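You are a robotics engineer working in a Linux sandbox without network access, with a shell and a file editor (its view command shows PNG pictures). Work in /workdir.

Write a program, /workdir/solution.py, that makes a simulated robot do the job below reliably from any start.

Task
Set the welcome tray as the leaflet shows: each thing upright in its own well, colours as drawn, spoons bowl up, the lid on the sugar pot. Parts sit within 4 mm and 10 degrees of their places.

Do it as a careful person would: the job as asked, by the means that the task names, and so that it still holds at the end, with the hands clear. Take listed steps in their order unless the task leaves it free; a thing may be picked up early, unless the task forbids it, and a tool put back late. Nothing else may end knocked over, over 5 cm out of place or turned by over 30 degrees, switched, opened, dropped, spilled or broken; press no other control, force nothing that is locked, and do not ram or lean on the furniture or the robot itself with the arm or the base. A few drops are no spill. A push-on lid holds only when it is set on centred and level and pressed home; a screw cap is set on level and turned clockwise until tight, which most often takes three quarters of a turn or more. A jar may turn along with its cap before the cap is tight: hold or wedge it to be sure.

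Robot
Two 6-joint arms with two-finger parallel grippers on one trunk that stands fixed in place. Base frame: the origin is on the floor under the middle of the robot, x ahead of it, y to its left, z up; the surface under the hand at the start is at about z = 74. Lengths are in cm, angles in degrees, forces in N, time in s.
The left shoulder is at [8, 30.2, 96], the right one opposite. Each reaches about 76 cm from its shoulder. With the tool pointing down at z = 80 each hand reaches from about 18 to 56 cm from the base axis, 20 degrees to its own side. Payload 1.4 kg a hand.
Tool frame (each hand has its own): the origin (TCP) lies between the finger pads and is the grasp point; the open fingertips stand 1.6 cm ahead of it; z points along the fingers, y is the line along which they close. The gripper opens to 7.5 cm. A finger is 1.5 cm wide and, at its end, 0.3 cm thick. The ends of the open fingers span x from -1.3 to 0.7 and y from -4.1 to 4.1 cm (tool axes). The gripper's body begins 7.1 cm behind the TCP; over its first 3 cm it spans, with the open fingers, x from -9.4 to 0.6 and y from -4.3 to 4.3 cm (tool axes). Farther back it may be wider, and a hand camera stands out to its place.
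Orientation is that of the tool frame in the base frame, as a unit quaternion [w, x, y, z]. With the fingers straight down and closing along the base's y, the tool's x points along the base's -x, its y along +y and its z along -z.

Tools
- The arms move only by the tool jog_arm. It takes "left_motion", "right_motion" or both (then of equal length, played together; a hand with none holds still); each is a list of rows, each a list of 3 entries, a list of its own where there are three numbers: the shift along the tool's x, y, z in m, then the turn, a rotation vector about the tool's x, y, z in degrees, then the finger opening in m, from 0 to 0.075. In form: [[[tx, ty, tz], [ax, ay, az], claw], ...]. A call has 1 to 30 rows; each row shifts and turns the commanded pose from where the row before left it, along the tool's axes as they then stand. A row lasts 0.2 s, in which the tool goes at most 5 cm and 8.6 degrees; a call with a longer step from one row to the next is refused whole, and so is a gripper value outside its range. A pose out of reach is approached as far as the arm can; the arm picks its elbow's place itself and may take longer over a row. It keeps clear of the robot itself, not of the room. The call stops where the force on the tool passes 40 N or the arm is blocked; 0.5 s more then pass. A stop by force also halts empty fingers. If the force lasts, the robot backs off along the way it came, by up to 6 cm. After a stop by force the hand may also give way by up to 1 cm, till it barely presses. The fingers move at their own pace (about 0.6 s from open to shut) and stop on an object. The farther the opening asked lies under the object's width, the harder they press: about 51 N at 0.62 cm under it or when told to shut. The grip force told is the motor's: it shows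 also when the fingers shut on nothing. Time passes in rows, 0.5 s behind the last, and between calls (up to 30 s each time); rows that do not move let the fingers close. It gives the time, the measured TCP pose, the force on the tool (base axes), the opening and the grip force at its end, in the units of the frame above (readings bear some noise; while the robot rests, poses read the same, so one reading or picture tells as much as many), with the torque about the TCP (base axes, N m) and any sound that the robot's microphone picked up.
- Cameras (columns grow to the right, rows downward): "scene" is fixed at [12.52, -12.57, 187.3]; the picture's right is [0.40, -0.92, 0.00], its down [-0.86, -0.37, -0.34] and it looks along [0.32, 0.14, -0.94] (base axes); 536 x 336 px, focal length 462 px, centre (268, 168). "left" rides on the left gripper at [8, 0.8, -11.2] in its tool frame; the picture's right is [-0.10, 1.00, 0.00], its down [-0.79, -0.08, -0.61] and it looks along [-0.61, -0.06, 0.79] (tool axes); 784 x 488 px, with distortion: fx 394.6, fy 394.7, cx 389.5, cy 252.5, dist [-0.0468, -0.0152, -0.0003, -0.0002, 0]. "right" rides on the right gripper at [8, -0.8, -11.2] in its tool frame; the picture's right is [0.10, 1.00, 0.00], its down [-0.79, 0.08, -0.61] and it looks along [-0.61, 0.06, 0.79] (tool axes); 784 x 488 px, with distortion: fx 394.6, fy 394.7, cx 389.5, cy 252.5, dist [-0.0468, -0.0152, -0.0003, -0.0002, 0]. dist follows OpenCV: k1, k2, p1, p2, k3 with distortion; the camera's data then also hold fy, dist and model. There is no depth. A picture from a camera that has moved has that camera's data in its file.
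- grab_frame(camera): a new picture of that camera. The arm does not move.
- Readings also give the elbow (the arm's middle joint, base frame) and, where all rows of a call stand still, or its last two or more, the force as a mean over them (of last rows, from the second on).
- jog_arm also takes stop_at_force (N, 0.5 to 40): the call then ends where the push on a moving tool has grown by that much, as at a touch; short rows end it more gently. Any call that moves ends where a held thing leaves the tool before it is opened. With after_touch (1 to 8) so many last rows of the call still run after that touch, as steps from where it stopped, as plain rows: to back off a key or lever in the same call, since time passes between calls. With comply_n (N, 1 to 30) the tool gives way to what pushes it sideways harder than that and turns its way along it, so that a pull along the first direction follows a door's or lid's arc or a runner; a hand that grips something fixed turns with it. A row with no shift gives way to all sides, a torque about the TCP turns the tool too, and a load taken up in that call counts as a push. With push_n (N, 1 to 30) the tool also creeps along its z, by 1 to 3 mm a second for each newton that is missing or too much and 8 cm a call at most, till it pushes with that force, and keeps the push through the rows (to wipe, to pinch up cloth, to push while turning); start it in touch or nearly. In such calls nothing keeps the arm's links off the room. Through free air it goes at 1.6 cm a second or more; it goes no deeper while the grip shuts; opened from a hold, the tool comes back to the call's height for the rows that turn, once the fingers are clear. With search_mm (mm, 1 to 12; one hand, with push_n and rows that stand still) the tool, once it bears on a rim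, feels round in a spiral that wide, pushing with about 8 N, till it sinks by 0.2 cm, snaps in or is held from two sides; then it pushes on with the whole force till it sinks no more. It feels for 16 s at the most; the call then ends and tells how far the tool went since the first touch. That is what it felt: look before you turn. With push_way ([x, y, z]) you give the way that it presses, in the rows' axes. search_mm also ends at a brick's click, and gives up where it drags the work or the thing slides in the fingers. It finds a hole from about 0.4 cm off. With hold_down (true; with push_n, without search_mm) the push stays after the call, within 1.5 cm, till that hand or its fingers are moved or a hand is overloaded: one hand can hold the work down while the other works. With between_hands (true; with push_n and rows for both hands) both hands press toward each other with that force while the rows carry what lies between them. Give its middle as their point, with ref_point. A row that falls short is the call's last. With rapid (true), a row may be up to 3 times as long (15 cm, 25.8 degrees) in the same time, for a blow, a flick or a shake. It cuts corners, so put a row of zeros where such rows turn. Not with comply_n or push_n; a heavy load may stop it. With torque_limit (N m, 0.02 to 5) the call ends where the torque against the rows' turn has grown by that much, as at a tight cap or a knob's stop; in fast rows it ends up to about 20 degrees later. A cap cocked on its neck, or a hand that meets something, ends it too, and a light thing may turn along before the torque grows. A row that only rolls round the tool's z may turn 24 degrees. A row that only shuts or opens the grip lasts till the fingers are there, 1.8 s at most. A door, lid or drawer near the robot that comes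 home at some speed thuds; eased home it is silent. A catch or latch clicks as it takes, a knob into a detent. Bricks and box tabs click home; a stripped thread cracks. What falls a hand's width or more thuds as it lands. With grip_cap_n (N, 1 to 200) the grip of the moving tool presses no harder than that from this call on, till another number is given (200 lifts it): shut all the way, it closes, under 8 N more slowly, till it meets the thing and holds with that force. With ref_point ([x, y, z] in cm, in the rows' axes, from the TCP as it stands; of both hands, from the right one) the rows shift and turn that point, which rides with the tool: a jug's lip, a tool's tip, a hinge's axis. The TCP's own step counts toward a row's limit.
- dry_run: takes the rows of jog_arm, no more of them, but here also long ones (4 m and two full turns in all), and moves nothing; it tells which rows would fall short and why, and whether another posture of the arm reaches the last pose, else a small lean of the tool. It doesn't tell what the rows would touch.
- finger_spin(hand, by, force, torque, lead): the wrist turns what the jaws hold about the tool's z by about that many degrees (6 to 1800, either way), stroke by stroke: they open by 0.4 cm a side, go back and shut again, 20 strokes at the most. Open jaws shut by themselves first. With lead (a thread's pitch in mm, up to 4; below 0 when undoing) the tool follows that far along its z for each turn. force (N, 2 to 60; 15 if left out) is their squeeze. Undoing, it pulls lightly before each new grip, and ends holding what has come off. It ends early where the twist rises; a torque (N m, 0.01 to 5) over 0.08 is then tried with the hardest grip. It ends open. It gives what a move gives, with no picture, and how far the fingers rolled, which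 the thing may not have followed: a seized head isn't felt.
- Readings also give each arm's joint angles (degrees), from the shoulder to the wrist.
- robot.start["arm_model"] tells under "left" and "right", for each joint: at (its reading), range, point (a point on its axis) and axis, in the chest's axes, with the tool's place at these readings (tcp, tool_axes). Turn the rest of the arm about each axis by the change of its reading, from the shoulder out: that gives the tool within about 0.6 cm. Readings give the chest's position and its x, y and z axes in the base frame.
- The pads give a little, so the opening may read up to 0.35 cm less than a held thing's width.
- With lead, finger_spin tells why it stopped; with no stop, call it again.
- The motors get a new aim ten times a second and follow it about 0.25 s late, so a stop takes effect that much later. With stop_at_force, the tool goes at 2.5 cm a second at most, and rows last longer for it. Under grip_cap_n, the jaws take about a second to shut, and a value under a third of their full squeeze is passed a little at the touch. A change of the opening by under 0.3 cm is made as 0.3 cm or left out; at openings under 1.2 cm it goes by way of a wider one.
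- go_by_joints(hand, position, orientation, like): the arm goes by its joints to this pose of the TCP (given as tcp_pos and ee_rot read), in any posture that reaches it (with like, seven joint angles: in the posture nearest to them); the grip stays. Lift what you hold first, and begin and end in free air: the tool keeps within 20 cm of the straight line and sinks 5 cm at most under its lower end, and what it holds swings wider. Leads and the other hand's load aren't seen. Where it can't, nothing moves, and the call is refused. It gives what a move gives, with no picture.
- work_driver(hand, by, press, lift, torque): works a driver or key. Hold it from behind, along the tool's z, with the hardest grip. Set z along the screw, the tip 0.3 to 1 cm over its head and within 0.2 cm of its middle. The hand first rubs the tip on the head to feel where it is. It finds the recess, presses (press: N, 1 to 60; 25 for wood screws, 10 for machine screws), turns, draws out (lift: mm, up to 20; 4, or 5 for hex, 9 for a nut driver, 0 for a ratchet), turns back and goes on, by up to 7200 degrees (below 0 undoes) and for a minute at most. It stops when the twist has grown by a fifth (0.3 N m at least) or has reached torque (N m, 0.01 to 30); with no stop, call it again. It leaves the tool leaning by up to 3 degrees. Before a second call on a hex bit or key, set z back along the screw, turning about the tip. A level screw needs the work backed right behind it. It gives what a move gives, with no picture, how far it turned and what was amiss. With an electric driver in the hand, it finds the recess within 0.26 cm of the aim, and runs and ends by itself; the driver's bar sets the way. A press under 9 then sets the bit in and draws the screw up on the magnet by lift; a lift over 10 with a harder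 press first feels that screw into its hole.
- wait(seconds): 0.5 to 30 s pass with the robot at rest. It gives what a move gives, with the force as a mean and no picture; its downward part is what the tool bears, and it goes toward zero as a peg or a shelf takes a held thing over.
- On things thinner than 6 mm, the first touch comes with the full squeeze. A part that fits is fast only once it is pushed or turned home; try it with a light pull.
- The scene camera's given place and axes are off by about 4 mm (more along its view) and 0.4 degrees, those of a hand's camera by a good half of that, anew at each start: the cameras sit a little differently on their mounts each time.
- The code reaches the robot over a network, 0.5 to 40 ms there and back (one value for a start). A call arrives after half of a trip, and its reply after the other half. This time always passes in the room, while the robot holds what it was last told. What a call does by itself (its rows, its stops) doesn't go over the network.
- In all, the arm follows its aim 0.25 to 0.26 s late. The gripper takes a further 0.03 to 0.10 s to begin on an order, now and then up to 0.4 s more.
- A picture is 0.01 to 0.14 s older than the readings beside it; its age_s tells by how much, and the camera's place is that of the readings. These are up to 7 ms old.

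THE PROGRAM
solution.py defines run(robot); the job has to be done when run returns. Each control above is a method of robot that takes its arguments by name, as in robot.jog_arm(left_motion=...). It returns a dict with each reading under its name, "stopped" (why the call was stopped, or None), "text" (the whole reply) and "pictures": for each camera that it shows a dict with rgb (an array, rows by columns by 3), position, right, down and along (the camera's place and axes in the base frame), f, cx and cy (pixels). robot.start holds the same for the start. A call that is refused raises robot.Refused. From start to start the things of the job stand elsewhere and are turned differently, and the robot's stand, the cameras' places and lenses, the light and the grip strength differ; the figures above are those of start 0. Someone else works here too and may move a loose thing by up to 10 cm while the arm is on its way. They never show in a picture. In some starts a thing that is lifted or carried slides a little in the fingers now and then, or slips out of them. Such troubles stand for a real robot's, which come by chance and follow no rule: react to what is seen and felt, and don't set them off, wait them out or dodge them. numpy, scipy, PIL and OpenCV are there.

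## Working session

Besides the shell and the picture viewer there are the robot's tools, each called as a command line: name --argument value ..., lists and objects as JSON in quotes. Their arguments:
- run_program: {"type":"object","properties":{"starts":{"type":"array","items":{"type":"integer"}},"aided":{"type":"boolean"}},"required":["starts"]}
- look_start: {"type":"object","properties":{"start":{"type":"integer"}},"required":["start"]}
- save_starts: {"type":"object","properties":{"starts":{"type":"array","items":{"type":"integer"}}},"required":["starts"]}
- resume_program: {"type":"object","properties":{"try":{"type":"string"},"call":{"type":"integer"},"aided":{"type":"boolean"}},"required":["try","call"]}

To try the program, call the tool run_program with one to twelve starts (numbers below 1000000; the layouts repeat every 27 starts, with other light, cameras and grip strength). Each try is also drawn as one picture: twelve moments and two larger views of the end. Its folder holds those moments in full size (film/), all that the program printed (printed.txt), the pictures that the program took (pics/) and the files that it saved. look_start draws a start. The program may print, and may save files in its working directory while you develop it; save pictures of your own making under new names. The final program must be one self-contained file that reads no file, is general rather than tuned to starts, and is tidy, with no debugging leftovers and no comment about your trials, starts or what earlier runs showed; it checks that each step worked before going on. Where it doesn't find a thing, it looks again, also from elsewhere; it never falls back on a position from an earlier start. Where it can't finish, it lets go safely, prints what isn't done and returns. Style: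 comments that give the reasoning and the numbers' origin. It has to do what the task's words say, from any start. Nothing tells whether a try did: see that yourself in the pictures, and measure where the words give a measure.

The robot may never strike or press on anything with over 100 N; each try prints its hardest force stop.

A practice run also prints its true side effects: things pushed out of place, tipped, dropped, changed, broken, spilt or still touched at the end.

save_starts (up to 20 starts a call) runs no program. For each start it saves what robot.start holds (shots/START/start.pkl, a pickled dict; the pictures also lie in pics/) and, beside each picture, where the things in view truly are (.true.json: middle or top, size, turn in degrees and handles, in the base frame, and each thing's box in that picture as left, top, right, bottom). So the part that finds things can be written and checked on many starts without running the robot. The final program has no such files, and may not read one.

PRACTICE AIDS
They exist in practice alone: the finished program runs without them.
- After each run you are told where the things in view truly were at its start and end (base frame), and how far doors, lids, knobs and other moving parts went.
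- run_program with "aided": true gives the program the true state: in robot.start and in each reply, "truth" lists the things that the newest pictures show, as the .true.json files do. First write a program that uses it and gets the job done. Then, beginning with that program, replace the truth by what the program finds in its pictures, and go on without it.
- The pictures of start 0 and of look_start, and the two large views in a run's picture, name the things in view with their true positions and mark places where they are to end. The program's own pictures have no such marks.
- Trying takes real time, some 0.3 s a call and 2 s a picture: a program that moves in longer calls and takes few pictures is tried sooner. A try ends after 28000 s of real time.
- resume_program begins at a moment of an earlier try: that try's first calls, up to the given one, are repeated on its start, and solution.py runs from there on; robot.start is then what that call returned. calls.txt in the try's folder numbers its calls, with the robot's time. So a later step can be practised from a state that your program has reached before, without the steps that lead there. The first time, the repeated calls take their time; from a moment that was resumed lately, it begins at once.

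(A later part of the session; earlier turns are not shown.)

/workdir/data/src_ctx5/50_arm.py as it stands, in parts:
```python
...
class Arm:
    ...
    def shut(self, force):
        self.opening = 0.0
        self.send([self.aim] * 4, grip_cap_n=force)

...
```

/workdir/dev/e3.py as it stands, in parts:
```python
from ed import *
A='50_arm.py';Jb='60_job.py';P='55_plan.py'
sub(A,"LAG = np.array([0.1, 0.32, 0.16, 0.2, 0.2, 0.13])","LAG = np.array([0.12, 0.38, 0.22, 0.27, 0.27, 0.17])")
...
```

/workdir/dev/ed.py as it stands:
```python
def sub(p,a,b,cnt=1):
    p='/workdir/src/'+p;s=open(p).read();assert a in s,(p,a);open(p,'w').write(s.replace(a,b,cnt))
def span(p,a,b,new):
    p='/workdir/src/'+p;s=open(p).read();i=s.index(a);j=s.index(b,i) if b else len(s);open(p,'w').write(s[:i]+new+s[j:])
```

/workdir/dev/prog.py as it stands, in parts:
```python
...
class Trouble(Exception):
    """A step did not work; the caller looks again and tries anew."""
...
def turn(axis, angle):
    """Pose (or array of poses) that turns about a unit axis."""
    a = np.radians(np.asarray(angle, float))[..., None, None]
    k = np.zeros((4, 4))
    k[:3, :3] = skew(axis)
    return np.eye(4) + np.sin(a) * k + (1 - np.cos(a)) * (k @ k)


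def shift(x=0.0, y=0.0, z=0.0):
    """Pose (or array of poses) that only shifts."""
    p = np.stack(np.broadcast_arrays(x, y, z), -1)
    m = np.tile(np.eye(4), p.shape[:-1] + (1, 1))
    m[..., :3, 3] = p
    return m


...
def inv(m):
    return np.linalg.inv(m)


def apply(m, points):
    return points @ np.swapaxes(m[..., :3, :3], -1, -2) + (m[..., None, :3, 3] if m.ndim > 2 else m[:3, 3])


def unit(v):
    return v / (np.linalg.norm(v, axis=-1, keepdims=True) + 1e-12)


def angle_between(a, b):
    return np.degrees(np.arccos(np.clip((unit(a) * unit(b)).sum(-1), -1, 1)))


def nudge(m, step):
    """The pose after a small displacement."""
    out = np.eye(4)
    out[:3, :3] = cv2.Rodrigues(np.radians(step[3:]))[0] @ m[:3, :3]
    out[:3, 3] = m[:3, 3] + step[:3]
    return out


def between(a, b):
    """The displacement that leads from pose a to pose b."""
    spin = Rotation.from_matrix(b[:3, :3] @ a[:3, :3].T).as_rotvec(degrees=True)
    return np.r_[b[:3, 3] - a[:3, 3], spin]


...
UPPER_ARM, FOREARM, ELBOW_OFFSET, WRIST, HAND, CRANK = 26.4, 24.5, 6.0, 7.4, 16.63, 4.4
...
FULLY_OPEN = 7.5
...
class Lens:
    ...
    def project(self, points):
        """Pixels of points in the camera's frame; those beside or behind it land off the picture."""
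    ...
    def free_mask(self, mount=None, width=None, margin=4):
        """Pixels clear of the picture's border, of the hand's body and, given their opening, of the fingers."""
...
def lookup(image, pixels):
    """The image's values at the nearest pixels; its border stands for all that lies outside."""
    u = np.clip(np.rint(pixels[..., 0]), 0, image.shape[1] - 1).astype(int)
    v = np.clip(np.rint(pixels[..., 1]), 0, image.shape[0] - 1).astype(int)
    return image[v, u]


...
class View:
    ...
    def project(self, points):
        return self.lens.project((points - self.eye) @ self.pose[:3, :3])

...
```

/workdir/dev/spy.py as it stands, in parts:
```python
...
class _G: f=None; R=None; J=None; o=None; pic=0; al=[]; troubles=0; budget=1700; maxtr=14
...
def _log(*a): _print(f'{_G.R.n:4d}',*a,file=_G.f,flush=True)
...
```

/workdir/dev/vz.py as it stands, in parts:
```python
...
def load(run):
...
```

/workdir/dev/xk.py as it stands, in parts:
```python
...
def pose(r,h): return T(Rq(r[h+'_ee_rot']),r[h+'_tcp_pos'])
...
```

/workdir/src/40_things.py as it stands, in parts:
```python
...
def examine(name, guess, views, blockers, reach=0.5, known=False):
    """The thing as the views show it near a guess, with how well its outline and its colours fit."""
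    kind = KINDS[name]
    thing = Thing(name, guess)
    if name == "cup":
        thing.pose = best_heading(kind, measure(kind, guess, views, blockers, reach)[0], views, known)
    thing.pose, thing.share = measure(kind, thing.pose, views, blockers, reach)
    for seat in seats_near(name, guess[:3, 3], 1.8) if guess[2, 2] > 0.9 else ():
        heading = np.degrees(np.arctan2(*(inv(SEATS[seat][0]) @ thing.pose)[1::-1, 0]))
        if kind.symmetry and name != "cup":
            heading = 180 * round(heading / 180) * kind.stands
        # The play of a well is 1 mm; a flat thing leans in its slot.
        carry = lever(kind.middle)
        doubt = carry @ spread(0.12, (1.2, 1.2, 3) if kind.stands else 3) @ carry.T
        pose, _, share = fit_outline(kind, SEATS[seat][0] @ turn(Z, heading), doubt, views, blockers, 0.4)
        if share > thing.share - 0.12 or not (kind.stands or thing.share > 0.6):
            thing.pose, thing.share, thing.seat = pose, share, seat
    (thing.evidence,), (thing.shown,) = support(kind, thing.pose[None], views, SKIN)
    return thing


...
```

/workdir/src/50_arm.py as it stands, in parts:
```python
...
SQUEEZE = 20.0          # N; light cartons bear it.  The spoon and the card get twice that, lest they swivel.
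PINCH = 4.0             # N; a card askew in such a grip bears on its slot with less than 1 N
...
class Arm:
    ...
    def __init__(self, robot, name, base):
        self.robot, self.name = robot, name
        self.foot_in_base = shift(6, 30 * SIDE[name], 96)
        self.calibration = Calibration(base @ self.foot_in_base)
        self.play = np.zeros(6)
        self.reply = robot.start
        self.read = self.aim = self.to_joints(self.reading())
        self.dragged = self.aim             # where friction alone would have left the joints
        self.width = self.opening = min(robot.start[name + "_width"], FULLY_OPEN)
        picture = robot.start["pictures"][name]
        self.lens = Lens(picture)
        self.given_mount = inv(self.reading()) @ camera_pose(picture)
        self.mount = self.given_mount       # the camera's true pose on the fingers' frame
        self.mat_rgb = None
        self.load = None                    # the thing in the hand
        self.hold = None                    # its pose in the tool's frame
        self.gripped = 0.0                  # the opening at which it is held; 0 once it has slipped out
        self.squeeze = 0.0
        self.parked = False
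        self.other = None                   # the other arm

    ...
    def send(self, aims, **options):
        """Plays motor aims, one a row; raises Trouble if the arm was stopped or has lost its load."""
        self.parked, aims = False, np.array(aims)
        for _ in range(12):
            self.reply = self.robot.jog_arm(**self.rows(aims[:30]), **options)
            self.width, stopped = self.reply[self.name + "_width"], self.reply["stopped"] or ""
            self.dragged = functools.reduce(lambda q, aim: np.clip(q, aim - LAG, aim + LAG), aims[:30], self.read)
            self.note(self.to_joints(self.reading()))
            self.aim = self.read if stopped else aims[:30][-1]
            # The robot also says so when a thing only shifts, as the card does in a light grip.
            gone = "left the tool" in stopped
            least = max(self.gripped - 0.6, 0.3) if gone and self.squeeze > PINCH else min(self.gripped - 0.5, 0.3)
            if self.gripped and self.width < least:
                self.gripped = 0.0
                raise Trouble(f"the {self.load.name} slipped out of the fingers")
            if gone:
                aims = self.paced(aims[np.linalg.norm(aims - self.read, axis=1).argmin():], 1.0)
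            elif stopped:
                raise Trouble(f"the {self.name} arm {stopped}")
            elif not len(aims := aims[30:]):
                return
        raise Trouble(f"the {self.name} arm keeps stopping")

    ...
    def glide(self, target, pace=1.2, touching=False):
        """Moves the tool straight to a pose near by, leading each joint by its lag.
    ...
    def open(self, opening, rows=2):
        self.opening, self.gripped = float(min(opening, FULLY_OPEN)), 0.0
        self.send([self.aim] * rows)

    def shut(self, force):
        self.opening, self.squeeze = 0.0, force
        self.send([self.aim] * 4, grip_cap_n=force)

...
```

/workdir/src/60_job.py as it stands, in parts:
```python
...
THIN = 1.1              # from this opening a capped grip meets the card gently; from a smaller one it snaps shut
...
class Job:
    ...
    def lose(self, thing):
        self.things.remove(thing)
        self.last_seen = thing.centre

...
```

```bash
cd /workdir; sed -n 1,320p src/60_job.py
```

```text
# ------------------------------------------------------------------------------------- the job

THIN = 1.1              # from this opening a capped grip meets the card gently; from a smaller one it snaps shut
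PRESS = 0.5             # how far the aim leads when setting down: about 2.5 N


class Job:
    def __init__(self, robot):
        self.robot, self.rng = robot, np.random.default_rng(0)
        self.base = shift(-48, 12)          # the middle of where the tray may stand, till it is found
        self.arms = [Arm(robot, name, self.base) for name in ("right", "left")]
        self.arms[0].other, self.arms[1].other = self.arms[::-1]
        self.things = []
        self.last_seen = None               # where a thing went missing, till it has been looked for

    # ---- what is known

    @property
    def missing(self):
        names = [sort_of(step) for step in STEPS]
        for thing in self.things:
            names.remove(thing.name)
        return names

    @property
    def undone(self):
        return [step for step in STEPS if not self.placed(step)]

    def placed(self, step):
        """The thing that fulfils a step.  A cup's well is round, so its handle needs a check of its own."""
        return next((t for t in self.things if t.seat == step and (t.name != "cup" or angle_between(t.pose[:3, 0], -X) < 9)), None)

    def at_rest(self, *without):
        return [t for t in self.things if t not in without and all(t is not arm.load for arm in self.arms)]

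    def blockers(self, *without):
        platform = (block(*PLATFORM[:2], (80, PLATFORM[2])), self.base, 0.5)
        return FIXED + [platform] + [b for thing in self.at_rest(*without) for b in thing.blockers()]

    def room(self, *without, blind=False):
        """What the hands must keep clear of.  `blind` allows for the tallest thing at any spot."""
        prisms = [prism(*PLATFORM[:2], PLATFORM[2] + 1.5, self.base), prism(*MAT, MAT_Z), prism(*TRAY, TRAY_Z),
                  prism(*RACK, RACK_Z), prism(*CLOTHS)]
        prisms += [p for thing in self.at_rest(*without) for p in thing.prisms()]
        return Obstacles(prisms + [prism(*TABLE, 87.0)] * blind)

    def lose(self, thing):
        self.things.remove(thing)
        self.last_seen = thing.centre

    # ---- travelling

    def go(self, arm, joints, room):
        path = route(arm, arm.joints, joints, room, arm.balls())
        if path is None or not arm.allows(path):
            return False
        arm.follow(path)
        return True

    def park(self, arm):
        """Off to the arm's own side, out of the other's way and of the pictures."""
        if not arm.parked:
            for column in ([50, 27, 27, 80, 0, 0], [60, 32, 30, 70, 0, 0]):
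                if self.go(arm, from_column(column) * (SIDE[arm.name], 1, 1, 1, 1, 1), self.room(blind=bool(self.missing))):
                    arm.parked = True
                    return
            raise Trouble(f"the {arm.name} arm finds no way to its side")

    # ---- looking

    def perches(self, arm):
        """Random postures high over everything, and the camera's poses in them."""
        column = self.rng.uniform([-85, 14, 14, 55, -40, -112], [35, 51, 36, 120, 40, 112], (6000, 6))
        joints = from_column(column * (SIDE[arm.name], 1, 1, 1, 1, 1))
        joints = joints[arm.slack(joints) > 3]
        joints = joints[self.room(blind=True).clearance(arm.pose_at(joints), hand_balls(FULLY_OPEN)[::3]) > 1.9][:1200]
        return joints, arm.pose_at(joints) @ arm.mount

    def outlooks(self, arm, points):
        """Postures to look from, their cameras' places, and how well each shows each point."""
        joints, cameras = self.perches(arm)
        rays = points - cameras[:, None, :3, 3]
        free = arm.lens.free_mask(arm.mount, FULLY_OPEN, margin=22)
        quality = lookup(free, arm.lens.project(rays @ cameras[:, :3, :3])).astype(float)
        # Far and flat views count for less, and those over the platform's edge for nothing.
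        quality *= np.minimum(36 / np.linalg.norm(rays, axis=-1), 1) ** 2 * np.clip((62 - angle_between(rays, -Z)) / 22, 0, 1)
        crossing = apply(inv(self.base), points + rays / rays[..., 2:] * (PLATFORM[2] - points[:, 2:]))
        return joints, cameras[:, :3, 3], quality * (crossing[..., 0] > PLATFORM[0][1] + 1)

    def perch(self, arm, joints, merit):
        """Goes to the posture of most merit that can be reached; gives its number, or None."""
        arm.opening = FULLY_OPEN
        return next((k for k in np.argsort(-merit)[:40] if merit[k] > 0 and self.go(arm, joints[k], self.room(blind=True))), None)

    def look_from(self, arm, joints, merit):
        k = self.perch(arm, joints, merit)
        if k is None:
            raise Trouble(f"the {arm.name} arm finds no way to look")
        return k, arm.look(self.blockers())

    def calibrate(self, arm):
        """Views of the whole tray from very different postures bring out the joints' errors."""
        joints, _, quality = self.outlooks(arm, grid(np.arange(-10.0, 11, 2.5), np.arange(-17.5, 18, 2.5), [TRAY_Z]))
        shows, views = quality.mean(1), []
        apart = np.full(len(joints), 150.0)
        while arm.calibration.sightings < 4:
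            if len(views) == 12:
                raise Trouble(f"the {arm.name} camera does not make out the tray")
            k, view = self.look_from(arm, joints, shows ** 2 * apart)
            apart = np.minimum(apart, np.linalg.norm((joints - joints[k]) * (1, 1, 1, 1, 1.5, 0.5), axis=1))
            views.append(view)
        return views

    def cover(self, arm, points, need, most):
        """Looks till each point has been seen as often as `need` says, which it counts down."""
        joints, eyes, quality = self.outlooks(arm, points)
        views = []
        while len(views) < most:
            gain = np.minimum(quality, need).sum(1)
            if gain.max() < 0.012 * len(points):
                break
            self.park(arm.other)
            k, view = self.look_from(arm, joints, gain / (1 + abs(joints - arm.joints).max(1) / 400))
            need -= np.minimum(quality[k], need)
            quality *= np.clip(np.linalg.norm(eyes - eyes[k], axis=1) / 12, 0, 1)[:, None]
            views.append(view)
        return views

    def watch(self, centre, radius, most):
        """Views of a round part of the table from several sides; the nearer arm takes the first ones."""
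        points = grid(*[np.arange(low, high, 2.5) for low, high in TABLE], [TRAY_Z])
        distance = np.linalg.norm(points[:, :2] - centre[:2], axis=1)
        points = points[distance < distance.min() + radius]
        need, views = np.full(len(points), 2.5), []
        for arm in sorted(self.arms, key=lambda a: np.linalg.norm(a.calibration.foot[:2, 3] - centre[:2])):
            if need.mean() > 0.6:
                views += self.cover(arm, points, need, most)
        return views

    def locate_tray(self):
        """Finds the tray in the scene camera's picture; if need be with the arms out of the way."""
        picture = self.robot.start["pictures"]["scene"]
        for _ in range(3):
            base = find_tray(picture)
            if base is not None:
                self.base = base
                for arm in self.arms:
                    arm.calibration = Calibration(base @ arm.foot_in_base)
                return
            for arm in self.arms:
                self.park(arm)
            picture = self.robot.grab_frame(camera="scene")["pictures"]["scene"]
        raise Trouble("the tray is not in sight")

    def survey(self):
        """Calibrates both arms and finds all the things."""
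        points = grid(*[np.arange(low, high, 3) for low, high in TABLE], [TRAY_Z])
        points = points[~inside(points, TRAY, -1) & (points[:, 0] < MAT[0][1] + 1)]
        views = []
        for arm in self.arms:
            self.park(arm.other)
            own = points[points[:, 1] * SIDE[arm.name] > -3]
            new = self.calibrate(arm) + self.cover(arm, own, np.full(len(own), 2.0), 9)
            arm.find_fingers(new)
            for view in new:
                arm.realign(view, self.blockers())
            views += new
        self.things = [Thing(sort_of(slot), SEATS[slot][0], slot) for slot in SLOTS]
        for thing in self.at_rest():
            self.confirm(thing, views)
        self.things += find_things(self.missing, views, self.things, self.rng)
        if self.missing:
            self.search()

    def search(self):
        """Looks for the missing things: round the spot where one went missing, then everywhere."""
        areas = [(self.last_seen, 15, 4)] * (self.last_seen is not None) + [(np.zeros(2), 100, 9)]
        views = []
        for area in areas:
            views += self.watch(*area)
            for thing in self.at_rest():
                if not thing.seat:
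                    self.confirm(thing, views)
            self.things += find_things(self.missing, views, self.things, self.rng)
            self.last_seen = None
            if not self.missing:
                return

    def confirm(self, thing, views):
        """Measures a thing anew.  True if it is there, False if it is gone, None if the views can't tell."""
        under = self.placed("pot") if thing.seat == "lid" else None
        others = [b for other in self.at_rest(thing, under) if np.linalg.norm(other.centre - thing.centre) < 25 for b in other.blockers()]
        views = best_views([view.without(others) for view in views], thing.centre, 0.7 * thing.kind.size, 4)
        if not views:
            return None
        seen = examine(thing.name, thing.pose, views, self.blockers(thing), 0.7, known=True)
        # Glossy things mirror their surroundings, so a good outline is enough; a fair one needs the colours too.
        if seen.share + max(seen.colour, seen.colour / 4) > 0.6 and seen.share > 0.3:
            thing.pose, thing.seat = seen.pose, seen.seat
            return True
        if seen.share + seen.colour < (0.1 if thing.seat else 0.35) and seen.shown > 0.3 * thing.kind.size ** 2:
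            self.lose(thing)
            return False
        return None

    def review(self, thing, views):
        """Whether a thing is seen where the hand is going; raises Trouble if it or a neighbour is gone."""
        near = [other for other in self.at_rest(thing) if not other.seat and np.linalg.norm(other.centre - thing.centre) < 12]
        found = {other: self.confirm(other, views) for other in [thing] + near}
        for other, there in found.items():
            if there is False:
                raise Trouble(f"the {other.name} is not where it was")
        return found[thing]

    def call_witness(self, arm):
        """Brings the other arm's camera to where it sees the held thing from a second side, if it can.

        The hand's own camera rides with the thing, so it tells little about its distance and its swivel.
        """
        other = arm.other
        points = apply(arm.tool @ arm.hold, arm.load.kind.points[:30])
        centre = points.mean(0)
        joints, cameras = self.perches(other)
        rays = centre - cameras[:, :3, 3]
        pixels = other.lens.project(np.einsum("ni,nij->nj", rays, cameras[:, :3, :3]))
        parallax = np.linalg.norm(np.cross(unit(rays), unit(centre - (arm.tool @ arm.mount)[:3, 3])), axis=1)
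        merit = lookup(other.lens.free_mask(other.mount, FULLY_OPEN, margin=50), pixels) * (parallax / np.linalg.norm(rays, axis=1)) ** 2
        # The working arm needs room to rise, too.
        busy = np.vstack([arm.bulk(q) for q in (arm.joints, arm.raised(arm.joints, 8))])
        blockers = arm.fingers() + [b for b in self.blockers() if b[2] > 0.2 or np.linalg.norm(b[1][:2, 3] - centre[:2]) < 14]
        for k in np.nonzero(merit)[0]:
            eye, own = cameras[k, :3, 3], other.bulk(joints[k])
            gap = (np.linalg.norm(own[:, None, :3] - busy[:, :3], axis=-1) - own[:, 3:] - busy[:, 3]).min()
            hidden = (np.linalg.norm(np.cross(busy[:, None, :3] - eye, unit(points - eye)), axis=-1) < busy[:, 3:]).any(0)
            for solid, pose, grow in blockers if gap > 3 else ():
                hidden |= solid.hides(pose, eye, points, grow)
            merit[k] *= (gap > 3) * max(0.8 - hidden.mean(), 0) ** 2
        self.perch(other, joints, merit)

    def look_on(self):
        """Views by the arms that are at work."""
        return [arm.look(self.blockers()) for arm in self.arms if not arm.parked]

    def view_load(self, arm):
        """Views in which the fingers are not masked out, and all that may hide the thing between them."""
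        views = [view.without([]) for view in self.look_on()]
        for view in views:
            view.free = view.with_fingers
        return views, self.blockers() + arm.fingers() + arm.other.fingers()

    def check_load(self, arm):
        """Looks, and measures how the thing lies between the fingers; gives whether it has slid."""
        views, blockers = self.view_load(arm)
        thing, tool, before = arm.load, arm.tool, arm.hold
        axes = np.kron(np.eye(2), tool[:3, :3])

        def fit(hold, slide, swivel):
            """The pads fix the thing across them; it may slide between them and swivel about their axis."""
            carry = lever(apply(tool @ hold, thing.kind.middle) - apply(tool, PAD)) @ axes
            doubt = carry @ spread((slide, 0.05, slide), (1, swivel, 1)) @ carry.T
            pose, _, share = fit_outline(thing.kind, tool @ hold, doubt, views, blockers, 0.5)
            return share, inv(tool) @ pose

        thing.share, hold = fit(before, 0.2, 3) if len(views) > 1 else fit(before, 0.04, 0.5)
        if thing.share < 0.8:
            x, z, swivel = grid(np.arange(-1.5, 1.6, 0.5), np.arange(-1.5, 1.6, 0.5), np.arange(-42, 43, 7)).T
            holds = shift(PAD[0] + x, 0, PAD[2] + z) @ turn(Y, swivel) @ shift(*-PAD) @ before
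            likeliest = holds[np.argsort(-support(thing.kind, tool @ holds, views, 200)[0])[:4]]
            share, slid = max((fit(start, 0.4, 6) for start in [before, *likeliest]), key=lambda result: result[0])
            if share > max(thing.share + 0.3 / len(views), 0.5):
                thing.share, hold = share, slid
        if thing.share > 0.3:
            arm.hold = hold
        thing.pose = tool @ arm.hold
        change = between(shift(*-PAD) @ before, shift(*-PAD) @ arm.hold)
        return np.linalg.norm(change[:3]) > 0.7 or np.linalg.norm(change[3:]) > 6

    # ---- handling

    def plans(self, step, tried):
        """Plans for a step, the cheapest first; after them plans that clear a neighbour out of the way."""
        goal = SEATS[step][0].copy()
        if step == "lid":
            goal[:2, 3] = (goal[:2, 3] + self.placed("pot").pose[:2, 3]) / 2
        things = [t for t in self.things if t.name == sort_of(step) and not (t.seat in STEPS and t.seat != step)]
        in_the_well = [t for t in self.at_rest(self.placed("pot")) if np.linalg.norm(t.centre[:2] - goal[:2, 3]) < 3 and t.seat in (None, step)]
        if any(t in things for t in in_the_well):
            things = [t for t in things if t in in_the_well]
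        elif in_the_well:
            yield self.clearing(in_the_well[0], in_the_well[0], tried)
        yield from sorted((Plan(t, [goal], step, self.arms, self.room(t), tried) for t in things), key=lambda plan: plan.cost)
        for thing in things:
            near = sorted((t for t in self.at_rest(thing) if t.kind.stands and np.linalg.norm(t.centre - thing.centre) < 14),
                          key=lambda t: np.linalg.norm(t.centre - thing.centre) + 6 * bool(t.seat))[:5]
            for group in [[other] for other in near] + [near]:
                if np.isfinite(Plan(thing, [goal], step, self.arms, self.room(thing, *group), tried).cost):
                    yield from (self.clearing(other, thing, tried) for other in group)

    def clearing(self, other, thing, tried):
        """A plan that stands another thing well away from one that it hinders."""
        spots = [pose for pose in resting_places(other, self.room()) if pose[2, 2] > 0.9 and np.linalg.norm(pose[:3, 3] - thing.centre) > 13]
        return Plan(other, spots[:40], None, self.arms, self.room(other), tried)

    def first_move(self, plan):
        """The rows of the plan's best first move whose ends the arm is really allowed to reach, if any."""
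        for _ in range(25):
            if not np.isfinite(plan.cost):
                break
            take, leave = plan.first_move()
            arm = self.arms[take["arm"]]
            self.park(arm.other)
            for row in (take, leave):
                over = arm.raised(row["joints"], 6)
                path = route(arm, arm.joints, over, plan.room, hand_balls(plan.grips["span"][take["grip"]] + TAKE))
                if path is None or not arm.allows(np.vstack([path, np.linspace(over, row["joints"], 4)])):
                    plan.forbid(row)
                    break
            else:
```

```bash
cd /workdir; sed -n 320,620p src/60_job.py
```

```text
            else:
                return take, leave
        return None

    def widest(self, tool, thing, least):
        """An opening for the fingers round a thing: up to 1 cm more than the least, where there is room."""
        openings = np.minimum(least + np.array([0, 0.35, 0.7, 1.0]), FULLY_OPEN)
        gaps = self.room(thing).clearance(np.array([tool] * 4), hand_balls(openings))
        return openings[gaps >= np.minimum((openings - least) / 2 + 0.4, gaps[0])].max()

    def approach(self, arm, thing, pose, grip):
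        """Brings the open hand over a thing, measuring it on the way; gives the tool's pose for the grip."""
        tool, before = pose @ grip["tool"], thing.pose
        arm.opening = self.widest(tool, thing, grip["span"] + TAKE)
        clear = headroom(tool, thing, 0.9)
        # The first look is from above the tallest thing, in case one has been moved here.
        views = []
        for height in (max(MAT_Z + 9 - tool[2, 3], clear) + 3, clear):
            if not self.go(arm, arm.raised(arm.solve(tool), height), self.room()):
                raise Trouble(f"no way to the {thing.name}")
            views.append(arm.look(self.blockers()))
            # The card is seen edge-on from here; its slot tells more than the picture.
            if thing.name == "card" and thing.seat:
                continue
            seen = self.review(thing, views)
            tool = thing.pose @ inv(before) @ pose @ grip["tool"]
            gap = self.room(thing).clearance(tool[None], hand_balls(grip["span"] + TAKE))[0]
            if arm.slack(arm.solve(tool)) < 0 or gap < 0.02 or np.linalg.norm(between(before, thing.pose)[3:]) > 15:
                raise Trouble(f"the {thing.name} needs another grip")
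            if not (seen or thing.seat or thing.doubted or height > clear):
                thing.doubted = True
                self.confirm(thing, self.watch(thing.centre, 6, 3))
                raise Trouble(f"the {thing.name} had to be looked at from elsewhere")
        return tool

    def pick(self, arm, thing, tool, grip):
        """Grips a thing and lifts it off."""
        up, clear = way_up(tool), headroom(tool, thing, 0.6)
        arm.opening = self.widest(tool, thing, grip["span"] + TAKE)
        for height in (clear, min(clear - 0.3, 0.8), 0):
            arm.glide(shift(*height * up) @ tool)
        for allowed in (0.12, 0.25, 0.4):
            if np.linalg.norm(between(tool, arm.tool)[:3]) > allowed:
                arm.glide(tool)
        if np.linalg.norm(between(tool, arm.tool)[:3]) > 0.6:
            self.lose(thing)
            raise Trouble(f"the fingers met something at the {thing.name}")
        slant = 1.2 * np.tan(np.arcsin(abs(tool[2, 1]))) * (thing.name == "card")
        if thing.name == "card":
            arm.open(THIN, rows=6)
        arm.shut({"card": PINCH, "spoon": 2 * SQUEEZE}.get(thing.name, SQUEEZE))
        # The pads give by up to 0.35 cm.
        if not grip["width"] - 0.6 < arm.width < grip["width"] + 1.5 * slant + 0.35:
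            self.lose(thing)
            raise Trouble(f"the fingers shut at {arm.width:.1f} cm on the {thing.name}")
        # The fingers have centred the thing and squared it with their pads.
        planned = inv(grip["tool"])
        arm.hold = nudge(planned, between(planned, inv(arm.tool) @ tool @ planned) * (1, 0, 1, 0, 1, 0))
        arm.load, arm.gripped, thing.seat, thing.doubted = thing, grip["width"], None, False
        tool = arm.tool
        for height in (0.6, 1.2, 1.7, 2.2, 3) if thing.name == "card" else (3,):
            arm.glide(shift(z=height) @ tool, touching=True)
        if thing.name == "card":
            arm.shut(SQUEEZE)

    def set_down(self, arm, target, depth):
        """Lowers the held thing to a pose that lies `depth` below a rim.

        True if it got there, False if it doesn't go in, None if it has slid in the fingers.
        """
        def off():
            return (arm.tool @ arm.hold)[:3, 3] - target[:3, 3]

        def bring(height, touching=False):
            arm.glide(shift(z=height) @ target @ inv(arm.hold), 0.6, touching)

        def sink():
            """Goes down till the thing stalls, most gently at the rim and the floor; true if at the floor."""
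            for _ in range(8):
                height = off()[2]
                bring(height - PRESS * (1 if min(height, abs(height - depth)) < 0.5 else 2), touching=True)
                if off()[2] > height - 0.15:
                    break
            return off()[2] < (depth / 2 if depth else 0.9)

        for attempt in range(5):
            if self.check_load(arm):
                return None
            for height in (1, 0.5, 0.25) if depth else (1,):
                bring(depth + height)
            bring(depth - PRESS, touching=True)
            down = sink()
            if depth and not down:
                arm.stir(0.35 + 0.05 * attempt)
                down = sink()
            if down and not depth:
                return True
            if down:
                self.check_load(arm)
                if np.linalg.norm(off()) < 0.45 and angle_between((arm.tool @ arm.hold)[:3, 2], Z) < 8:
                    return True
            arm.glide(shift(z=depth + 1.8 - off()[2]) @ arm.tool, touching=True)
        return False

    def slot_in(self, arm, seat, tilt):
        """Brings the card into a slot, where the tool has that tilt in the end; answers as set_down does.

        The card leans with the tool, and one corner of its foot is the lowest.  That corner is
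        wiped across the slot till it catches.  In a light grip the card then comes upright as the
        hand goes on; it is slid to the slot's end and levelled.
        """
        home, depth = SEATS[seat]
        side = SIDE[arm.name]
        corner = shift(0, 4.5 * side)

        def bring(across, along, height, upright=0.0, dip=4.0, touching=True):
            """Leaning by three quarters of the tilt, the card needs no more reach than upright."""
            pose = askew(seat, tilt * (3 + upright) / 4, tilt * 3 / 4 * (1 - upright))
            dipped = home @ corner @ turn(X, -side * dip) @ inv(home @ corner)
            arm.glide(shift(across, along * side, height) @ dipped @ pose @ inv(arm.hold), 0.5, touching)

        def off():
            return (arm.tool @ arm.hold @ corner)[:3, 3] - (home @ corner)[:3, 3]

        for attempt in range(5):
            bring(-0.35, -0.4, depth + 1.5, touching=False)
            if self.check_load(arm):
                return None
            bring(-0.35, -0.4, depth + 0.6, touching=False)
            bring(-0.35, -0.4, depth - PRESS)
            bring(0.2, -0.4, depth - PRESS - 0.1)
            bring(0.7, -0.4, depth - PRESS - 0.1)
            if off()[0] < 0.4:
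                bring(0.2, -0.4, depth - PRESS - 0.1)
                arm.shut(PINCH)
                # Fingers that have snapped shut on the card ease off only by way of opening.
                if arm.reply[arm.name + "_finger_force"] > 3 * PINCH:
                    arm.open(THIN)
                    bring(0, -0.4, 0.3, 0.5)
                    arm.shut(PINCH)
                    arm.gripped = 0.2
                for upright, height in ((0.35, 0.2), (0.7, 0.1), (1, 0.0)):
                    bring(0, -0.4, height, upright)
                bring(0, 0.4, 0.1, 1)
                bring(0, 0.1, -0.2, 1, dip=0)
                bring(0, 0, -PRESS, 1, dip=0)
                views, blockers = self.view_load(arm)
                pose, _, share = fit_outline(arm.load.kind, home, spread((0.5, 0.2, 0.4), (1, 6, 1)), views, blockers, 0.8)
                if share > 0.4 and np.linalg.norm(pose[:3, 3] - home[:3, 3]) < 0.35:
                    arm.hold = inv(arm.tool) @ pose
                    return True
            arm.glide(shift(z=depth + 2) @ arm.tool, touching=True)
            arm.shut(SQUEEZE)
        return False

    def release(self, arm, least):
        """Opens the fingers and takes them up off the thing."""
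        thing = arm.load
        thing.pose = arm.tool @ arm.hold
        arm.relax()
        arm.open(self.widest(arm.tool, thing, least))
        arm.load = None
        tool = arm.tool
        clear = headroom(tool, thing, 1.5)
        arm.glide(shift(*min(clear, 3) * way_up(tool)) @ tool)
        arm.rise(max(clear - 3, 0) + 2)

    def deliver(self, arm, plan, opening):
        """Sets the held thing down at the best place that takes it."""
        thing, failed = arm.load, set()
        for _ in range(10):
            try:
                self.park(arm.other)
                targets = [t for t in plan.targets(arm, opening, self.room()) if t[2] not in failed]
                for target, joints, place in targets[:30]:
                    seat = plan.seats.get(place)
                    depth = SEATS[seat][1] if seat else 0
                    if self.go(arm, arm.raised(joints, depth + 2), self.room()):
                        break
                else:
                    failed.update(t[2] for t in targets[:30])
                    continue
                self.call_witness(arm)
                if thing.name == "card" and seat:
                    arrived = self.slot_in(arm, seat, angle_between(target[:3, 2], Z))
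                else:
                    arrived = self.set_down(arm, target, depth)
            except Trouble as trouble:
                if not arm.gripped:
                    raise
                print(trouble)
                arm.rise(3)
                arrived = False
            if arrived:
                thing.seat = seat
                self.release(arm, opening)
                self.confirm(thing, self.look_on())
                return
            if arrived is False:
                print(f"the {thing.name} does not go down there")
                failed.add(place)
        raise Trouble(f"no way to set the {thing.name} down")

    def recover(self):
        """Brings the hands up and empty; what they still hold is first lowered till it rests on something."""
        for arm in self.arms:
            if arm.parked:
                continue
            try:
                for _ in range(30 if arm.load and arm.gripped else 0):
                    height = arm.tool[2, 3]
                    arm.glide(shift(z=-1) @ arm.tool, touching=True)
                    if arm.tool[2, 3] > height - 0.3:
                        break
            except Trouble as trouble:
                print(trouble)
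            if arm.load:
                arm.load.pose = arm.tool @ arm.hold
                self.lose(arm.load)
                arm.load = None
            if arm.opening == 0:
                arm.open(arm.width + 1.2)
            arm.rise(max(90 - arm.tool[2, 3], 0.5))

    def advance(self, step, tried):
        """Makes one move toward a step; False if there is none to be made."""
        for plan in self.plans(step, tried):
            rows = self.first_move(plan)
            if rows:
                arm, grip = self.arms[rows[0]["arm"]], plan.grips[rows[0]["grip"]]
                try:
                    tool = self.approach(arm, plan.thing, plan.poses[rows[0]["pose"]], grip)
                finally:
                    tried.append(rows[0])
                tried.append(rows[1])
                self.pick(arm, plan.thing, tool, grip)
                self.deliver(arm, plan, grip["span"] + RELEASE)
                return True
        return False

    def fulfil(self, step):
        """Works on a step till it is done, for twelve moves at most."""
        tried, searches = [], 0
        for _ in range(12):
            try:
                if self.last_seen is not None:
                    self.search()
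                if self.placed(step):
                    return
                if not self.advance(step, tried):
                    print(f"{step}: nothing found that can be moved there")
                    if searches == 2:
                        return
                    searches += 1
                    # What seems out of reach may be mismeasured or mistaken.
                    for thing in [t for t in self.things if t.name == sort_of(step) and not t.seat]:
                        self.lose(thing)
                    self.search()
            except Trouble as trouble:
                print(f"{step}: {trouble}")
                self.recover()

    def work(self):
        self.locate_tray()
        self.survey()
        for _ in range(3):
            for step in STEPS:
                if step != "lid" or self.placed("pot"):
                    self.fulfil(step)
            views = self.watch(np.zeros(2), 17, 4)
            for thing in self.at_rest():
                self.confirm(thing, views)
            if not self.undone:
                return


def headroom(tool, thing, gap):
    """How far the tool has to rise for its fingertips to clear a thing's top by a gap."""
    return apply(thing.pose, thing.kind.hull.corners)[:, 2].max() + gap - apply(tool, FINGER[0, 0] * Z)[2]


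def run(robot):
    job = Job(robot)
    for part in (job.work, job.recover, *(functools.partial(job.park, arm) for arm in job.arms)):
        try:
            part()
        except (Trouble, robot.Refused) as trouble:
            print(trouble)
    print("Not done: " + ", ".join(job.undone) if job.undone else "The tray is set.")
```

```bash
cd /workdir/dev; ls; cat spy.py rec.py sm.py ld.py ed.py build.py; ls /workdir
```

```text
__pycache__
an1.py
an2.py
an3.py
an4.py
an5.py
an6.py
an7.py
b2.py
ba.pkl
ba.py
build.py
c1.py
c2.py
c3.py
c4.py
c5.py
c6.py
cache.py
cam0.py
cc.sh
cr.py
cr2.py
crops.py
d1.py
e1.py
e2.py
e3.py
ed.py
f1.py
f2.py
few.py
gr.py
jt.py
kin0.py
l1.py
l2.py
l3.py
l4.py
ld.py
mk.py
mk2.py
ms.py
old_survey.py
ortho.py
ov.py
ovx.py
pl.py
prog.py
r_servo.py
r_survey.py
rec.py
rp.py
s1.py
sm.py
spy.py
sv.py
t1.py
t2.py
t3.py
t4.py
t5.py
tr.py
tx.py
vz.py
xa.py
xc.py
xg.py
xk.py
# ---- dev logging
import traceback as _tb
np.set_printoptions(precision=2,suppress=True,linewidth=200)
_NAME={'blue tea carton':'blue tea','green tea carton':'green tea','yellow tea carton':'yellow tea','shortbread packet':'shortbread','small milk bottle':'milk','mini red jam jar':'red jam','mini orange jam jar':'orange jam','mini purple jam jar':'purple jam','gold coffee capsule':'gold capsule','teal coffee capsule':'teal capsule','blue rimmed cup':'cup','coffee spoon':'spoon','green sugar pot':'pot','sugar pot lid':'lid','welcome card':'card'}
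class _G: f=None; R=None; J=None; o=None; pic=0; al=[]; troubles=0; budget=1700; maxtr=14
class _Abort(BaseException): pass
def _log(*a): _print(f'{_G.R.n:4d}',*a,file=_G.f,flush=True)
_print=print
def print(*a,**k):
    _log('PRINT',*a); _G.troubles+=1
    if str(a[0]).startswith(('Not done','The tray')): _print(*a,**k)
def _wrap(cls,name,after=None,before=None):
    f=getattr(cls,name)
    def g(self,*a,**k):
        b=before(self,*a,**k) if before else None
        r=f(self,*a,**k)
        if after: after(self,r,b,*a,**k)
        return r
    setattr(cls,name,g)
def _truth(th):
    T=_G.R.truth
    if not T: return ''
    if _G.o is None:
        sp=[t for t in _G.R.start['truth'] if t['name']=='coffee spoon']
        if not sp: return ''
        s=max(sp,key=lambda t:t['centre'][1])
        _G.o=np.array([round((s['centre'][0]-2.4)/5)*5+2.4-9.55+.3,round((s['centre'][1]+.2)/5)*5-.2+23.0-.27,0])
    c=[t for t in T if _NAME.get(t['name'])==th.name]
    if not c: return ''
    p=th.centre+(1.05*th.pose[:3,0] if th.name=='cup' else 0)
    t=min(c,key=lambda t:np.linalg.norm(t['centre']-_G.o-p))
    return f"err{p-(t['centre']-_G.o)} tilt {angle_between(th.pose[:3,2],Z):.0f}/{t['tilt']}"
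_align=align
def align(view,guess,doubt,blockers,tries=1):
    r=_align(view,guess,doubt,blockers,tries); _G.al.append(f'{r[1]}/{r[2]:.2f} d{np.linalg.norm(between(guess,view.pose)[:3]):.2f},{np.linalg.norm(between(guess,view.pose)[3:]):.2f}'); return r
def _snap(view=None):
    _G.R.note('state',pic=_G.pic,pose=None if view is None else view.pose,things=[(t.name,t.pose,t.seat) for t in _G.J.things],extra=None if view is None else dict(free=np.packbits(view.free),wf=np.packbits(view.with_fingers),arms={a.name:dict(tool=a.tool,width=a.width,hold=a.hold,load=_G.J.things.index(a.load) if a.load in _G.J.things else None,parked=a.parked,mat=a.mat_rgb) for a in _G.J.arms},base=_G.J.base,o=_G.o))
def _a_look(arm,v,b,*a):
    _G.pic+=1; v.pic=_G.pic; _log('  pic',_G.pic,arm.name,*_G.al); _snap(v)
_wrap(Arm,'look',_a_look,lambda *a:_G.al.clear())
_wrap(Arm,'glide',lambda arm,r,b,t,*a,**k:_log('   glide',b,'miss',between(t,arm.tool)[:3],f'{np.linalg.norm(between(t,arm.tool)[3:]):.1f}',(arm.tool@arm.hold)[:3,3] if arm.load else ''),lambda arm,t,*a,**k:between(arm.tool,t)[:3])
_wrap(Arm,'stir',lambda arm,r,b,x:_log('   stir',x,(arm.tool@arm.hold)[:3,3]))
_wrap(Arm,'shut',lambda arm,r,b,*f:_log('  shut',f,arm.width,arm.reply[arm.name+'_finger_force']))
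_wrap(Arm,'allows',lambda arm,r,b,p:None if r else _log('  REFUSED',arm.name,p[-1],arm.pose_at(p[-1])[:3,3]))
_wrap(Arm,'find_fingers',lambda arm,r,b,v:_log('mount',arm.mount[:3,3]-arm.given_mount[:3,3],arm.calibration.state[:24]))
_examine=examine
def examine(*a,**k):
    _G.seen=_examine(*a,**k); return _G.seen
def _a_conf(J,r,b,th,views):
    s=_G.seen
    if s: _log('  confirm',th.name,r,th.seat or '',f'c{s.colour:.2f} s{s.share:.2f} d{np.linalg.norm(s.centre-b):.2f}',th.centre if th.seat else '',_truth(th)); _snap()
def _b_conf(J,th,v):
    _G.seen=None; return th.centre
_wrap(Job,'confirm',_a_conf,_b_conf)
def _a_load(J,r,b,arm,**k):
    m=shift(*arm.load.kind.middle); _log('  load','SLID' if r else '',f's{arm.load.share:.2f} w{arm.width} dh',between(b@m,arm.hold@m),'foot',arm.load.pose[:3,3],_truth(arm.load)); _snap()
_wrap(Job,'check_load',_a_load,lambda J,arm,**k:arm.hold)
_lean=lambda T:np.degrees(np.arctan2(-T[2,0],-T[2,2]))
_wrap(Job,'approach',None,lambda J,arm,th,pose,g:_log('PICK',th.name,arm.name,th.centre,f"lean {_lean(pose@g['tool']):.0f} w{g['width']} site",apply(g['tool'],np.array([-.2,0,.6])),arm.solve(pose@g['tool']).round()))
_wrap(Job,'set_down',lambda J,r,b,arm,t,d:_log(' DOWN',r,(arm.tool@arm.hold)[:3,3]-t[:3,3]),lambda J,arm,t,d:_log(' PUT',t[:3,3],d,f'lean {_lean(t@inv(arm.hold)):.0f}',arm.solve(t@inv(arm.hold)).round()))
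def _check(*a):
    if _G.R.n>_G.budget or _G.troubles>_G.maxtr: raise _Abort()
_wrap(Job,'fulfil',None,lambda J,s:None if J.placed(s) else _log('=====',s,f'cpu {_tm.process_time():.0f}'))
_wrap(Job,'advance',None,_check)
_wrap(Job,'search',lambda J,r,b:(_log('SEARCHED, missing',J.missing),_snap()),lambda J:(_check(),_log('SEARCH',J.missing)))
_wrap(Job,'survey',lambda J,r,b:([_log(' found',t.name,t.seat or '',t.centre,f"c{t.colour:.2f} s{t.share:.2f}",_truth(t)) for t in J.things],_snap()))
_wrap(Job,'__init__',lambda J,*a:setattr(_G,'J',J))
_run=run
def run(robot):
    _G.R=Rec(robot); _G.f=open('log.txt','w')
    try: _run(_G.R)
    except _Abort: _log('ABORT'); _print('aborted')
    except Exception: _log(_tb.format_exc()); _print('Error')
    _log('END',f'cpu {_tm.process_time():.0f}')
_wrap(Job,'slot_in',lambda J,r,b,arm,s,t:_log(' DOWN',r,(arm.tool@arm.hold)[:3,3]-SEATS[s][0][:3,3]),lambda J,arm,s,t:_log(' PUT',SEATS[s][0][:3,3],SEATS[s][1],f'lean {t:.0f}',arm.solve(askew(s,t)@inv(arm.hold)).round()))

def _a_wit(J,r,b,arm):
    c=apply(arm.tool@arm.hold,arm.load.kind.middle);e=[c-(a.tool@a.mount)[:3,3] for a in (arm,arm.other)]
    _log('  witness','NONE' if arm.other.parked else f'dist {np.linalg.norm(e[1]):.0f} angle {angle_between(*e):.0f} slant {angle_between(e[1],-Z):.0f}',f'cpu {_tm.process_time()-b:.1f}')
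_wrap(Job,'call_witness',_a_wit,lambda *a:_tm.process_time())
import pickle as _pk, time as _tm
class Rec:
    """dev: logs every call"""
    def __init__(s, robot):
        s.r=robot; s.start=robot.start; s.Refused=robot.Refused; s.f=open('log.pkl','wb'); s.n=0
        s.dump(('start',{},robot.start)); s.truth=robot.start.get('truth')
    def dump(s,e):
        name,kw,r=e
        r=dict(r)
        if r.get('pictures'):
            r['pictures']={k:{**p,'rgb':cv2.imencode('.png',np.ascontiguousarray(p['rgb']),[cv2.IMWRITE_PNG_COMPRESSION,1])[1]} for k,p in r['pictures'].items()}
        _pk.dump((name,kw,r),s.f); s.f.flush()
    def note(s,name,**kw): s.dump(('note',dict(kind=name,**kw),{}))
    def __getattr__(s,name):
        f=getattr(s.r,name)
        def g(**kw):
            r=f(**kw); s.n+=1; s.dump((name,kw,r))
            if r.get('truth'): s.truth=r['truth']
            return r
        return g
# one line per step ; -q: only steps with something odd
import sys,re,glob
def rd(r): return r if '/' in r else '/workdir/runs/'+r if 'start' in r else sorted(glob.glob(f'/workdir/runs/*_start{r}'))[-1]
quiet='-q' in sys.argv
for r in [a for a in sys.argv[1:] if a!='-q']:
    t=open(rd(r)+'/log.txt').read();print('##',rd(r).split('/')[-1],t.strip().split('\n')[-1])
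    B=re.split(r'\n(?= *\d+ ===== )',t)
    for l in B[0].split('\n'):
        if re.search('PRINT|Error|SEARCHED',l): print(l)
    for b in B[1:]:
        L=b.split('\n');o=[L[0].replace('===== ','').split(' cpu')[0].strip()+':'];st=0;odd=False;last=''
        for i,l in enumerate(L[1:]):
            if 'PICK' in l:
                m=re.search(r'PICK (.*) (left|right).*lean (\S+) w(\S+)',l);o.append(('' if m[1] in o[0] else f'({m[1]})')+f'{m[2][0].upper()}{m[3]}w{m[4]}')
            elif ' stir' in l: st+=1
            elif ' PUT' in l: st=0;o.append('>'+re.search(r'lean (\S+)',l)[1]+('' if re.search(r'\] (1\.\d|0\.\d) lean',l) else 'spot'))
            elif ' DOWN' in l:
                o.append('*'*st+('' if 'True' in l else l.split()[2]));odd|=st>1 or 'True' not in l;st=0
                c=[x for x in L[i+1:i+9] if 'confirm' in x];last=c[0] if c else ''
            elif 'SLID' in l: o.append('slid');odd=True
            elif 'PRINT' in l: o.append('*'*st+'!'+l.split('PRINT')[1].split(':',1)[-1]+';');st=0;odd|='tray is set' not in l
            elif 'REFUSED' in l: o.append('r')
            elif 'SEARCHED' in l: o.append('S'+l.split('missing')[1].replace(' []',''))
            elif 'Error' in l or 'ABORT' in l: o.append(l);odd=True
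        if last: o.append(re.sub(r'\[[^\]]*\] ?(?=err)','',re.split(r'(?=True|False|None)',last)[1]).replace('  ',' '));odd|='True' not in last
        if odd or not quiet: print(' '.join(x for x in o if x))
# per carry: sequence of hold errors
import sys,re,glob
def rd(r): return '/workdir/runs/'+r if 'start' in r else sorted(glob.glob(f'/workdir/runs/*_start{r}'))[-1]
for r in sys.argv[1:]:
    print('##',r);o=[]
    for l in open(rd(r)+'/log.txt'):
        if 'PICK' in l:
            if len(o)>1: print(' '.join(o))
            m=re.search(r'(\d+) PICK (.*) (left|right).*lean (\S+) w(\S+)',l);o=[f'{m[1]} {m[2]} {m[3][0].upper()}{m[4]}w{m[5]}:']
        elif ' load ' in l:
            m=re.search(r'err\[(.*)\] tilt (\d+)/(\d+)',l)
            if m and len(o)<9:
                e=[float(x) for x in m[1].split()];o.append(('S' if 'SLID' in l else '')+f'({10*e[0]:.0f},{10*e[1]:.0f},{10*e[2]:.0f}|{m[2]}/{m[3]})')
        elif ' stir' in l and len(o)<9: o.append('*')
    print(' '.join(o))
def sub(p,a,b,cnt=1):
    p='/workdir/src/'+p;s=open(p).read();assert a in s,(p,a);open(p,'w').write(s.replace(a,b,cnt))
def span(p,a,b,new):
    p='/workdir/src/'+p;s=open(p).read();i=s.index(a);j=s.index(b,i) if b else len(s);open(p,'w').write(s[:i]+new+s[j:])
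import sys,glob
parts=sorted(glob.glob('/workdir/src/*.py'))
s=''.join(open(p).read() for p in parts)
open('/workdir/dev/prog.py','w').write(s)
for t in sys.argv[1:]: s+='\n\n'+open(f'/workdir/dev/{t}.py').read()
open('/workdir/solution.py','w').write(s)
data
dev
mont.py
pics
runs
shots
solution.py
src
start0
```

```bash
cd /workdir/dev; cat > /tmp/e1.py <<'EOF'
from ed import *
sub('50_arm.py','''            least = max(self.gripped - 0.6, 0.3) if gone and self.squeeze > PINCH else min(self.gripped - 0.5, 0.3)
''','''            least = 0.04 if self.gripped < 1 else self.gripped - 0.6 if gone else 0.3
''')
sub('50_arm.py','''        self.opening, self.squeeze = 0.0, force
''','''        self.opening = 0.0
''')
sub('50_arm.py','''        self.squeeze = 0.0
''','')
span('60_job.py','''        slant = 1.2 * np.tan''','''    def set_down''','''        slant = np.degrees(np.arcsin(abs(tool[2, 1]))) * (thing.name == "card")
        if thing.name == "card":
            arm.open(THIN, rows=6)
        arm.shut({"card": PINCH, "spoon": 2 * SQUEEZE}.get(thing.name, SQUEEZE))
        # The pads give by up to 0.35 cm; a card that stands askew between them keeps them apart.
        if not max(grip["width"] - 0.6, 0.04) < arm.width < grip["width"] + 1.8 * np.tan(np.radians(slant)) + 0.35:
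            self.lose(thing)
            raise Trouble(f"the fingers shut at {arm.width:.1f} cm on the {thing.name}")
        # The fingers have centred the thing and squared it with their pads.
        planned = inv(grip["tool"])
        arm.hold = nudge(planned, between(planned, inv(arm.tool) @ tool @ planned) * (1, 0, 1, 0, 1, 0))
        arm.load, arm.gripped, thing.seat, thing.doubted = thing, grip["width"], None, False
        if thing.name == "card":
            self.draw_out(arm, slant)
        else:
            arm.glide(shift(z=3) @ arm.tool, touching=True)

    @staticmethod
    def draw_out(arm, slant):
        """Lifts the card out of its slot.

        Slanting fingers draw its top and the soft wrist toward the robot, which would jam it there.
        So the wrist presses outward meanwhile; the arm itself may have no reach to spare.
        """
        tool = arm.tool
        wrist = apply(tool, -(HAND + WRIST) * Z)
        outward = shift(*wrist) @ turn(Y, -slant / 7) @ shift(*-wrist) @ tool
        for height in (0.5, 1.1, 1.7, 2.3, 3):
            arm.glide(shift(z=tool[2, 3] + height - outward[2, 3]) @ outward, touching=True)
        arm.shut(SQUEEZE)

''')
sub('60_job.py','if off()[0] < 0.4:','if off()[0] < 0.58:')
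sub('60_job.py','''                if share > 0.4 and np.linalg.norm(pose[:3, 3] - home[:3, 3]) < 0.35:
                    arm.hold = inv(arm.tool) @ pose
''','''                miss = between(home, pose)
                if share > 0.4 and np.linalg.norm(miss[:2]) < 0.5 and miss[2] < 0.4:
                    arm.hold = inv(arm.tool) @ home
''')
span('60_job.py','''        pixels = other.lens.project(np.einsum''','''        # The working arm needs room''','''        pixels = other.lens.project((points - cameras[:, None, :3, 3]) @ cameras[:, :3, :3])
        framed = lookup(other.lens.free_mask(other.mount, FULLY_OPEN, margin=25), pixels).mean(1)
        parallax = np.linalg.norm(np.cross(unit(rays), unit(centre - (arm.tool @ arm.mount)[:3, 3])), axis=1)
        area = np.maximum(-unit(rays) @ (arm.tool @ arm.hold)[:3, :3] @ arm.load.kind.areas.T, 0).sum(1)
        merit = np.maximum(framed - 0.6, 0) * area * (parallax / np.linalg.norm(rays, axis=1)) ** 2
''')
sub('40_things.py','''        if share > thing.share - 0.12 or not (kind.stands or thing.share > 0.6):
''','''        # A thing that is caught on the rim is higher by half the well's depth, or leans by over 10 degrees.
        off = between(pose @ shift(*kind.middle), thing.pose @ shift(*kind.middle))
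        alike = np.linalg.norm(off[:2]) < 0.5 and off[2] < 0.35 and np.linalg.norm(off[3:5]) < 8
        if share > thing.share - 0.12 or alike or not (kind.stands or thing.share > 0.75):
''')
EOF
PYTHONPATH=. python /tmp/e1.py; python build.py rec spy; cat xc.py; grep -n "squeeze" ../src/*.py; python -c "import prog"
```

```text
# only the card, several times
def _work(J):
    J.locate_tray(); J.survey()
    _G.maxtr=8
    J.fulfil('card')
    for k in range(1):
        if J.placed('card'):
            _log('===== again')
            try: J.advance('card',[])
            except Trouble as t:
                print(t); J.recover(); J.fulfil('card')
    raise _Abort()
Job.work=_work
_cov=Job.cover
_fo=fit_outline
def fit_outline(kind,g,d,v,b,reach=.5):
    r=_fo(kind,g,d,v,b,reach)
    if reach==.8: _log('  slotfit',between(g,r[0]),r[2],[a.width for a in _G.J.arms if a.load])
    return r
def _a_gl(arm,r,b,t,*a,**k):
    if arm.load and arm.load.name=='card':
        c=shift(0,4.5*SIDE[arm.name]);h=SEATS['card'][0]@c
        f=lambda T:(T@arm.hold@(c if arm.squeeze>10 else shift(z=CARD_PINCH)))[:3,3]-(h[:3,3]+.9*Z if arm.squeeze>10 else SEATS['card'][0][:3,3]+CARD_PINCH*Z)
        _log('     cc','firm' if arm.squeeze>10 else 'light','aim',f(t),'is',f(arm.tool),'w',arm.width,'f',arm.reply[arm.name+'_finger_force'])
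_wrap(Arm,'glide',_a_gl)
_wrap(Job,'confirm',lambda J,r,b,th,v:_log('     cardpose',between(SEATS['card'][0],_G.seen.pose)) if th.name=='card' and _G.seen and th.seat!='card 2' else None)
```

```bash
cd /workdir/dev; cat > /tmp/e1.py <<'EOF'
from ed import *
span('40_things.py','''        off = between(pose @ shift(*kind.middle)''','''        if share > thing.share - 0.12 or alike''','''        off = thing.centre - apply(pose, kind.middle)
        alike = np.linalg.norm(off[:2]) < 0.5 and off[2] < 0.35 and angle_between(thing.pose[:3, 2], Z) < 8
''')
EOF
PYTHONPATH=. python /tmp/e1.py; cat >> spy.py <<'EOF'
_fo=fit_outline
def fit_outline(kind,g,d,v,b,reach=.5):
    r=_fo(kind,g,d,v,b,reach)
    if reach==.8: _log('  slotfit',between(g,r[0]),r[2],[a.width for a in _G.J.arms if a.load])
    return r
EOF
sed -i 's/budget=1700/budget=2200/' spy.py; python build.py rec spy; python -c "import prog"
```

```text
(no output)
```

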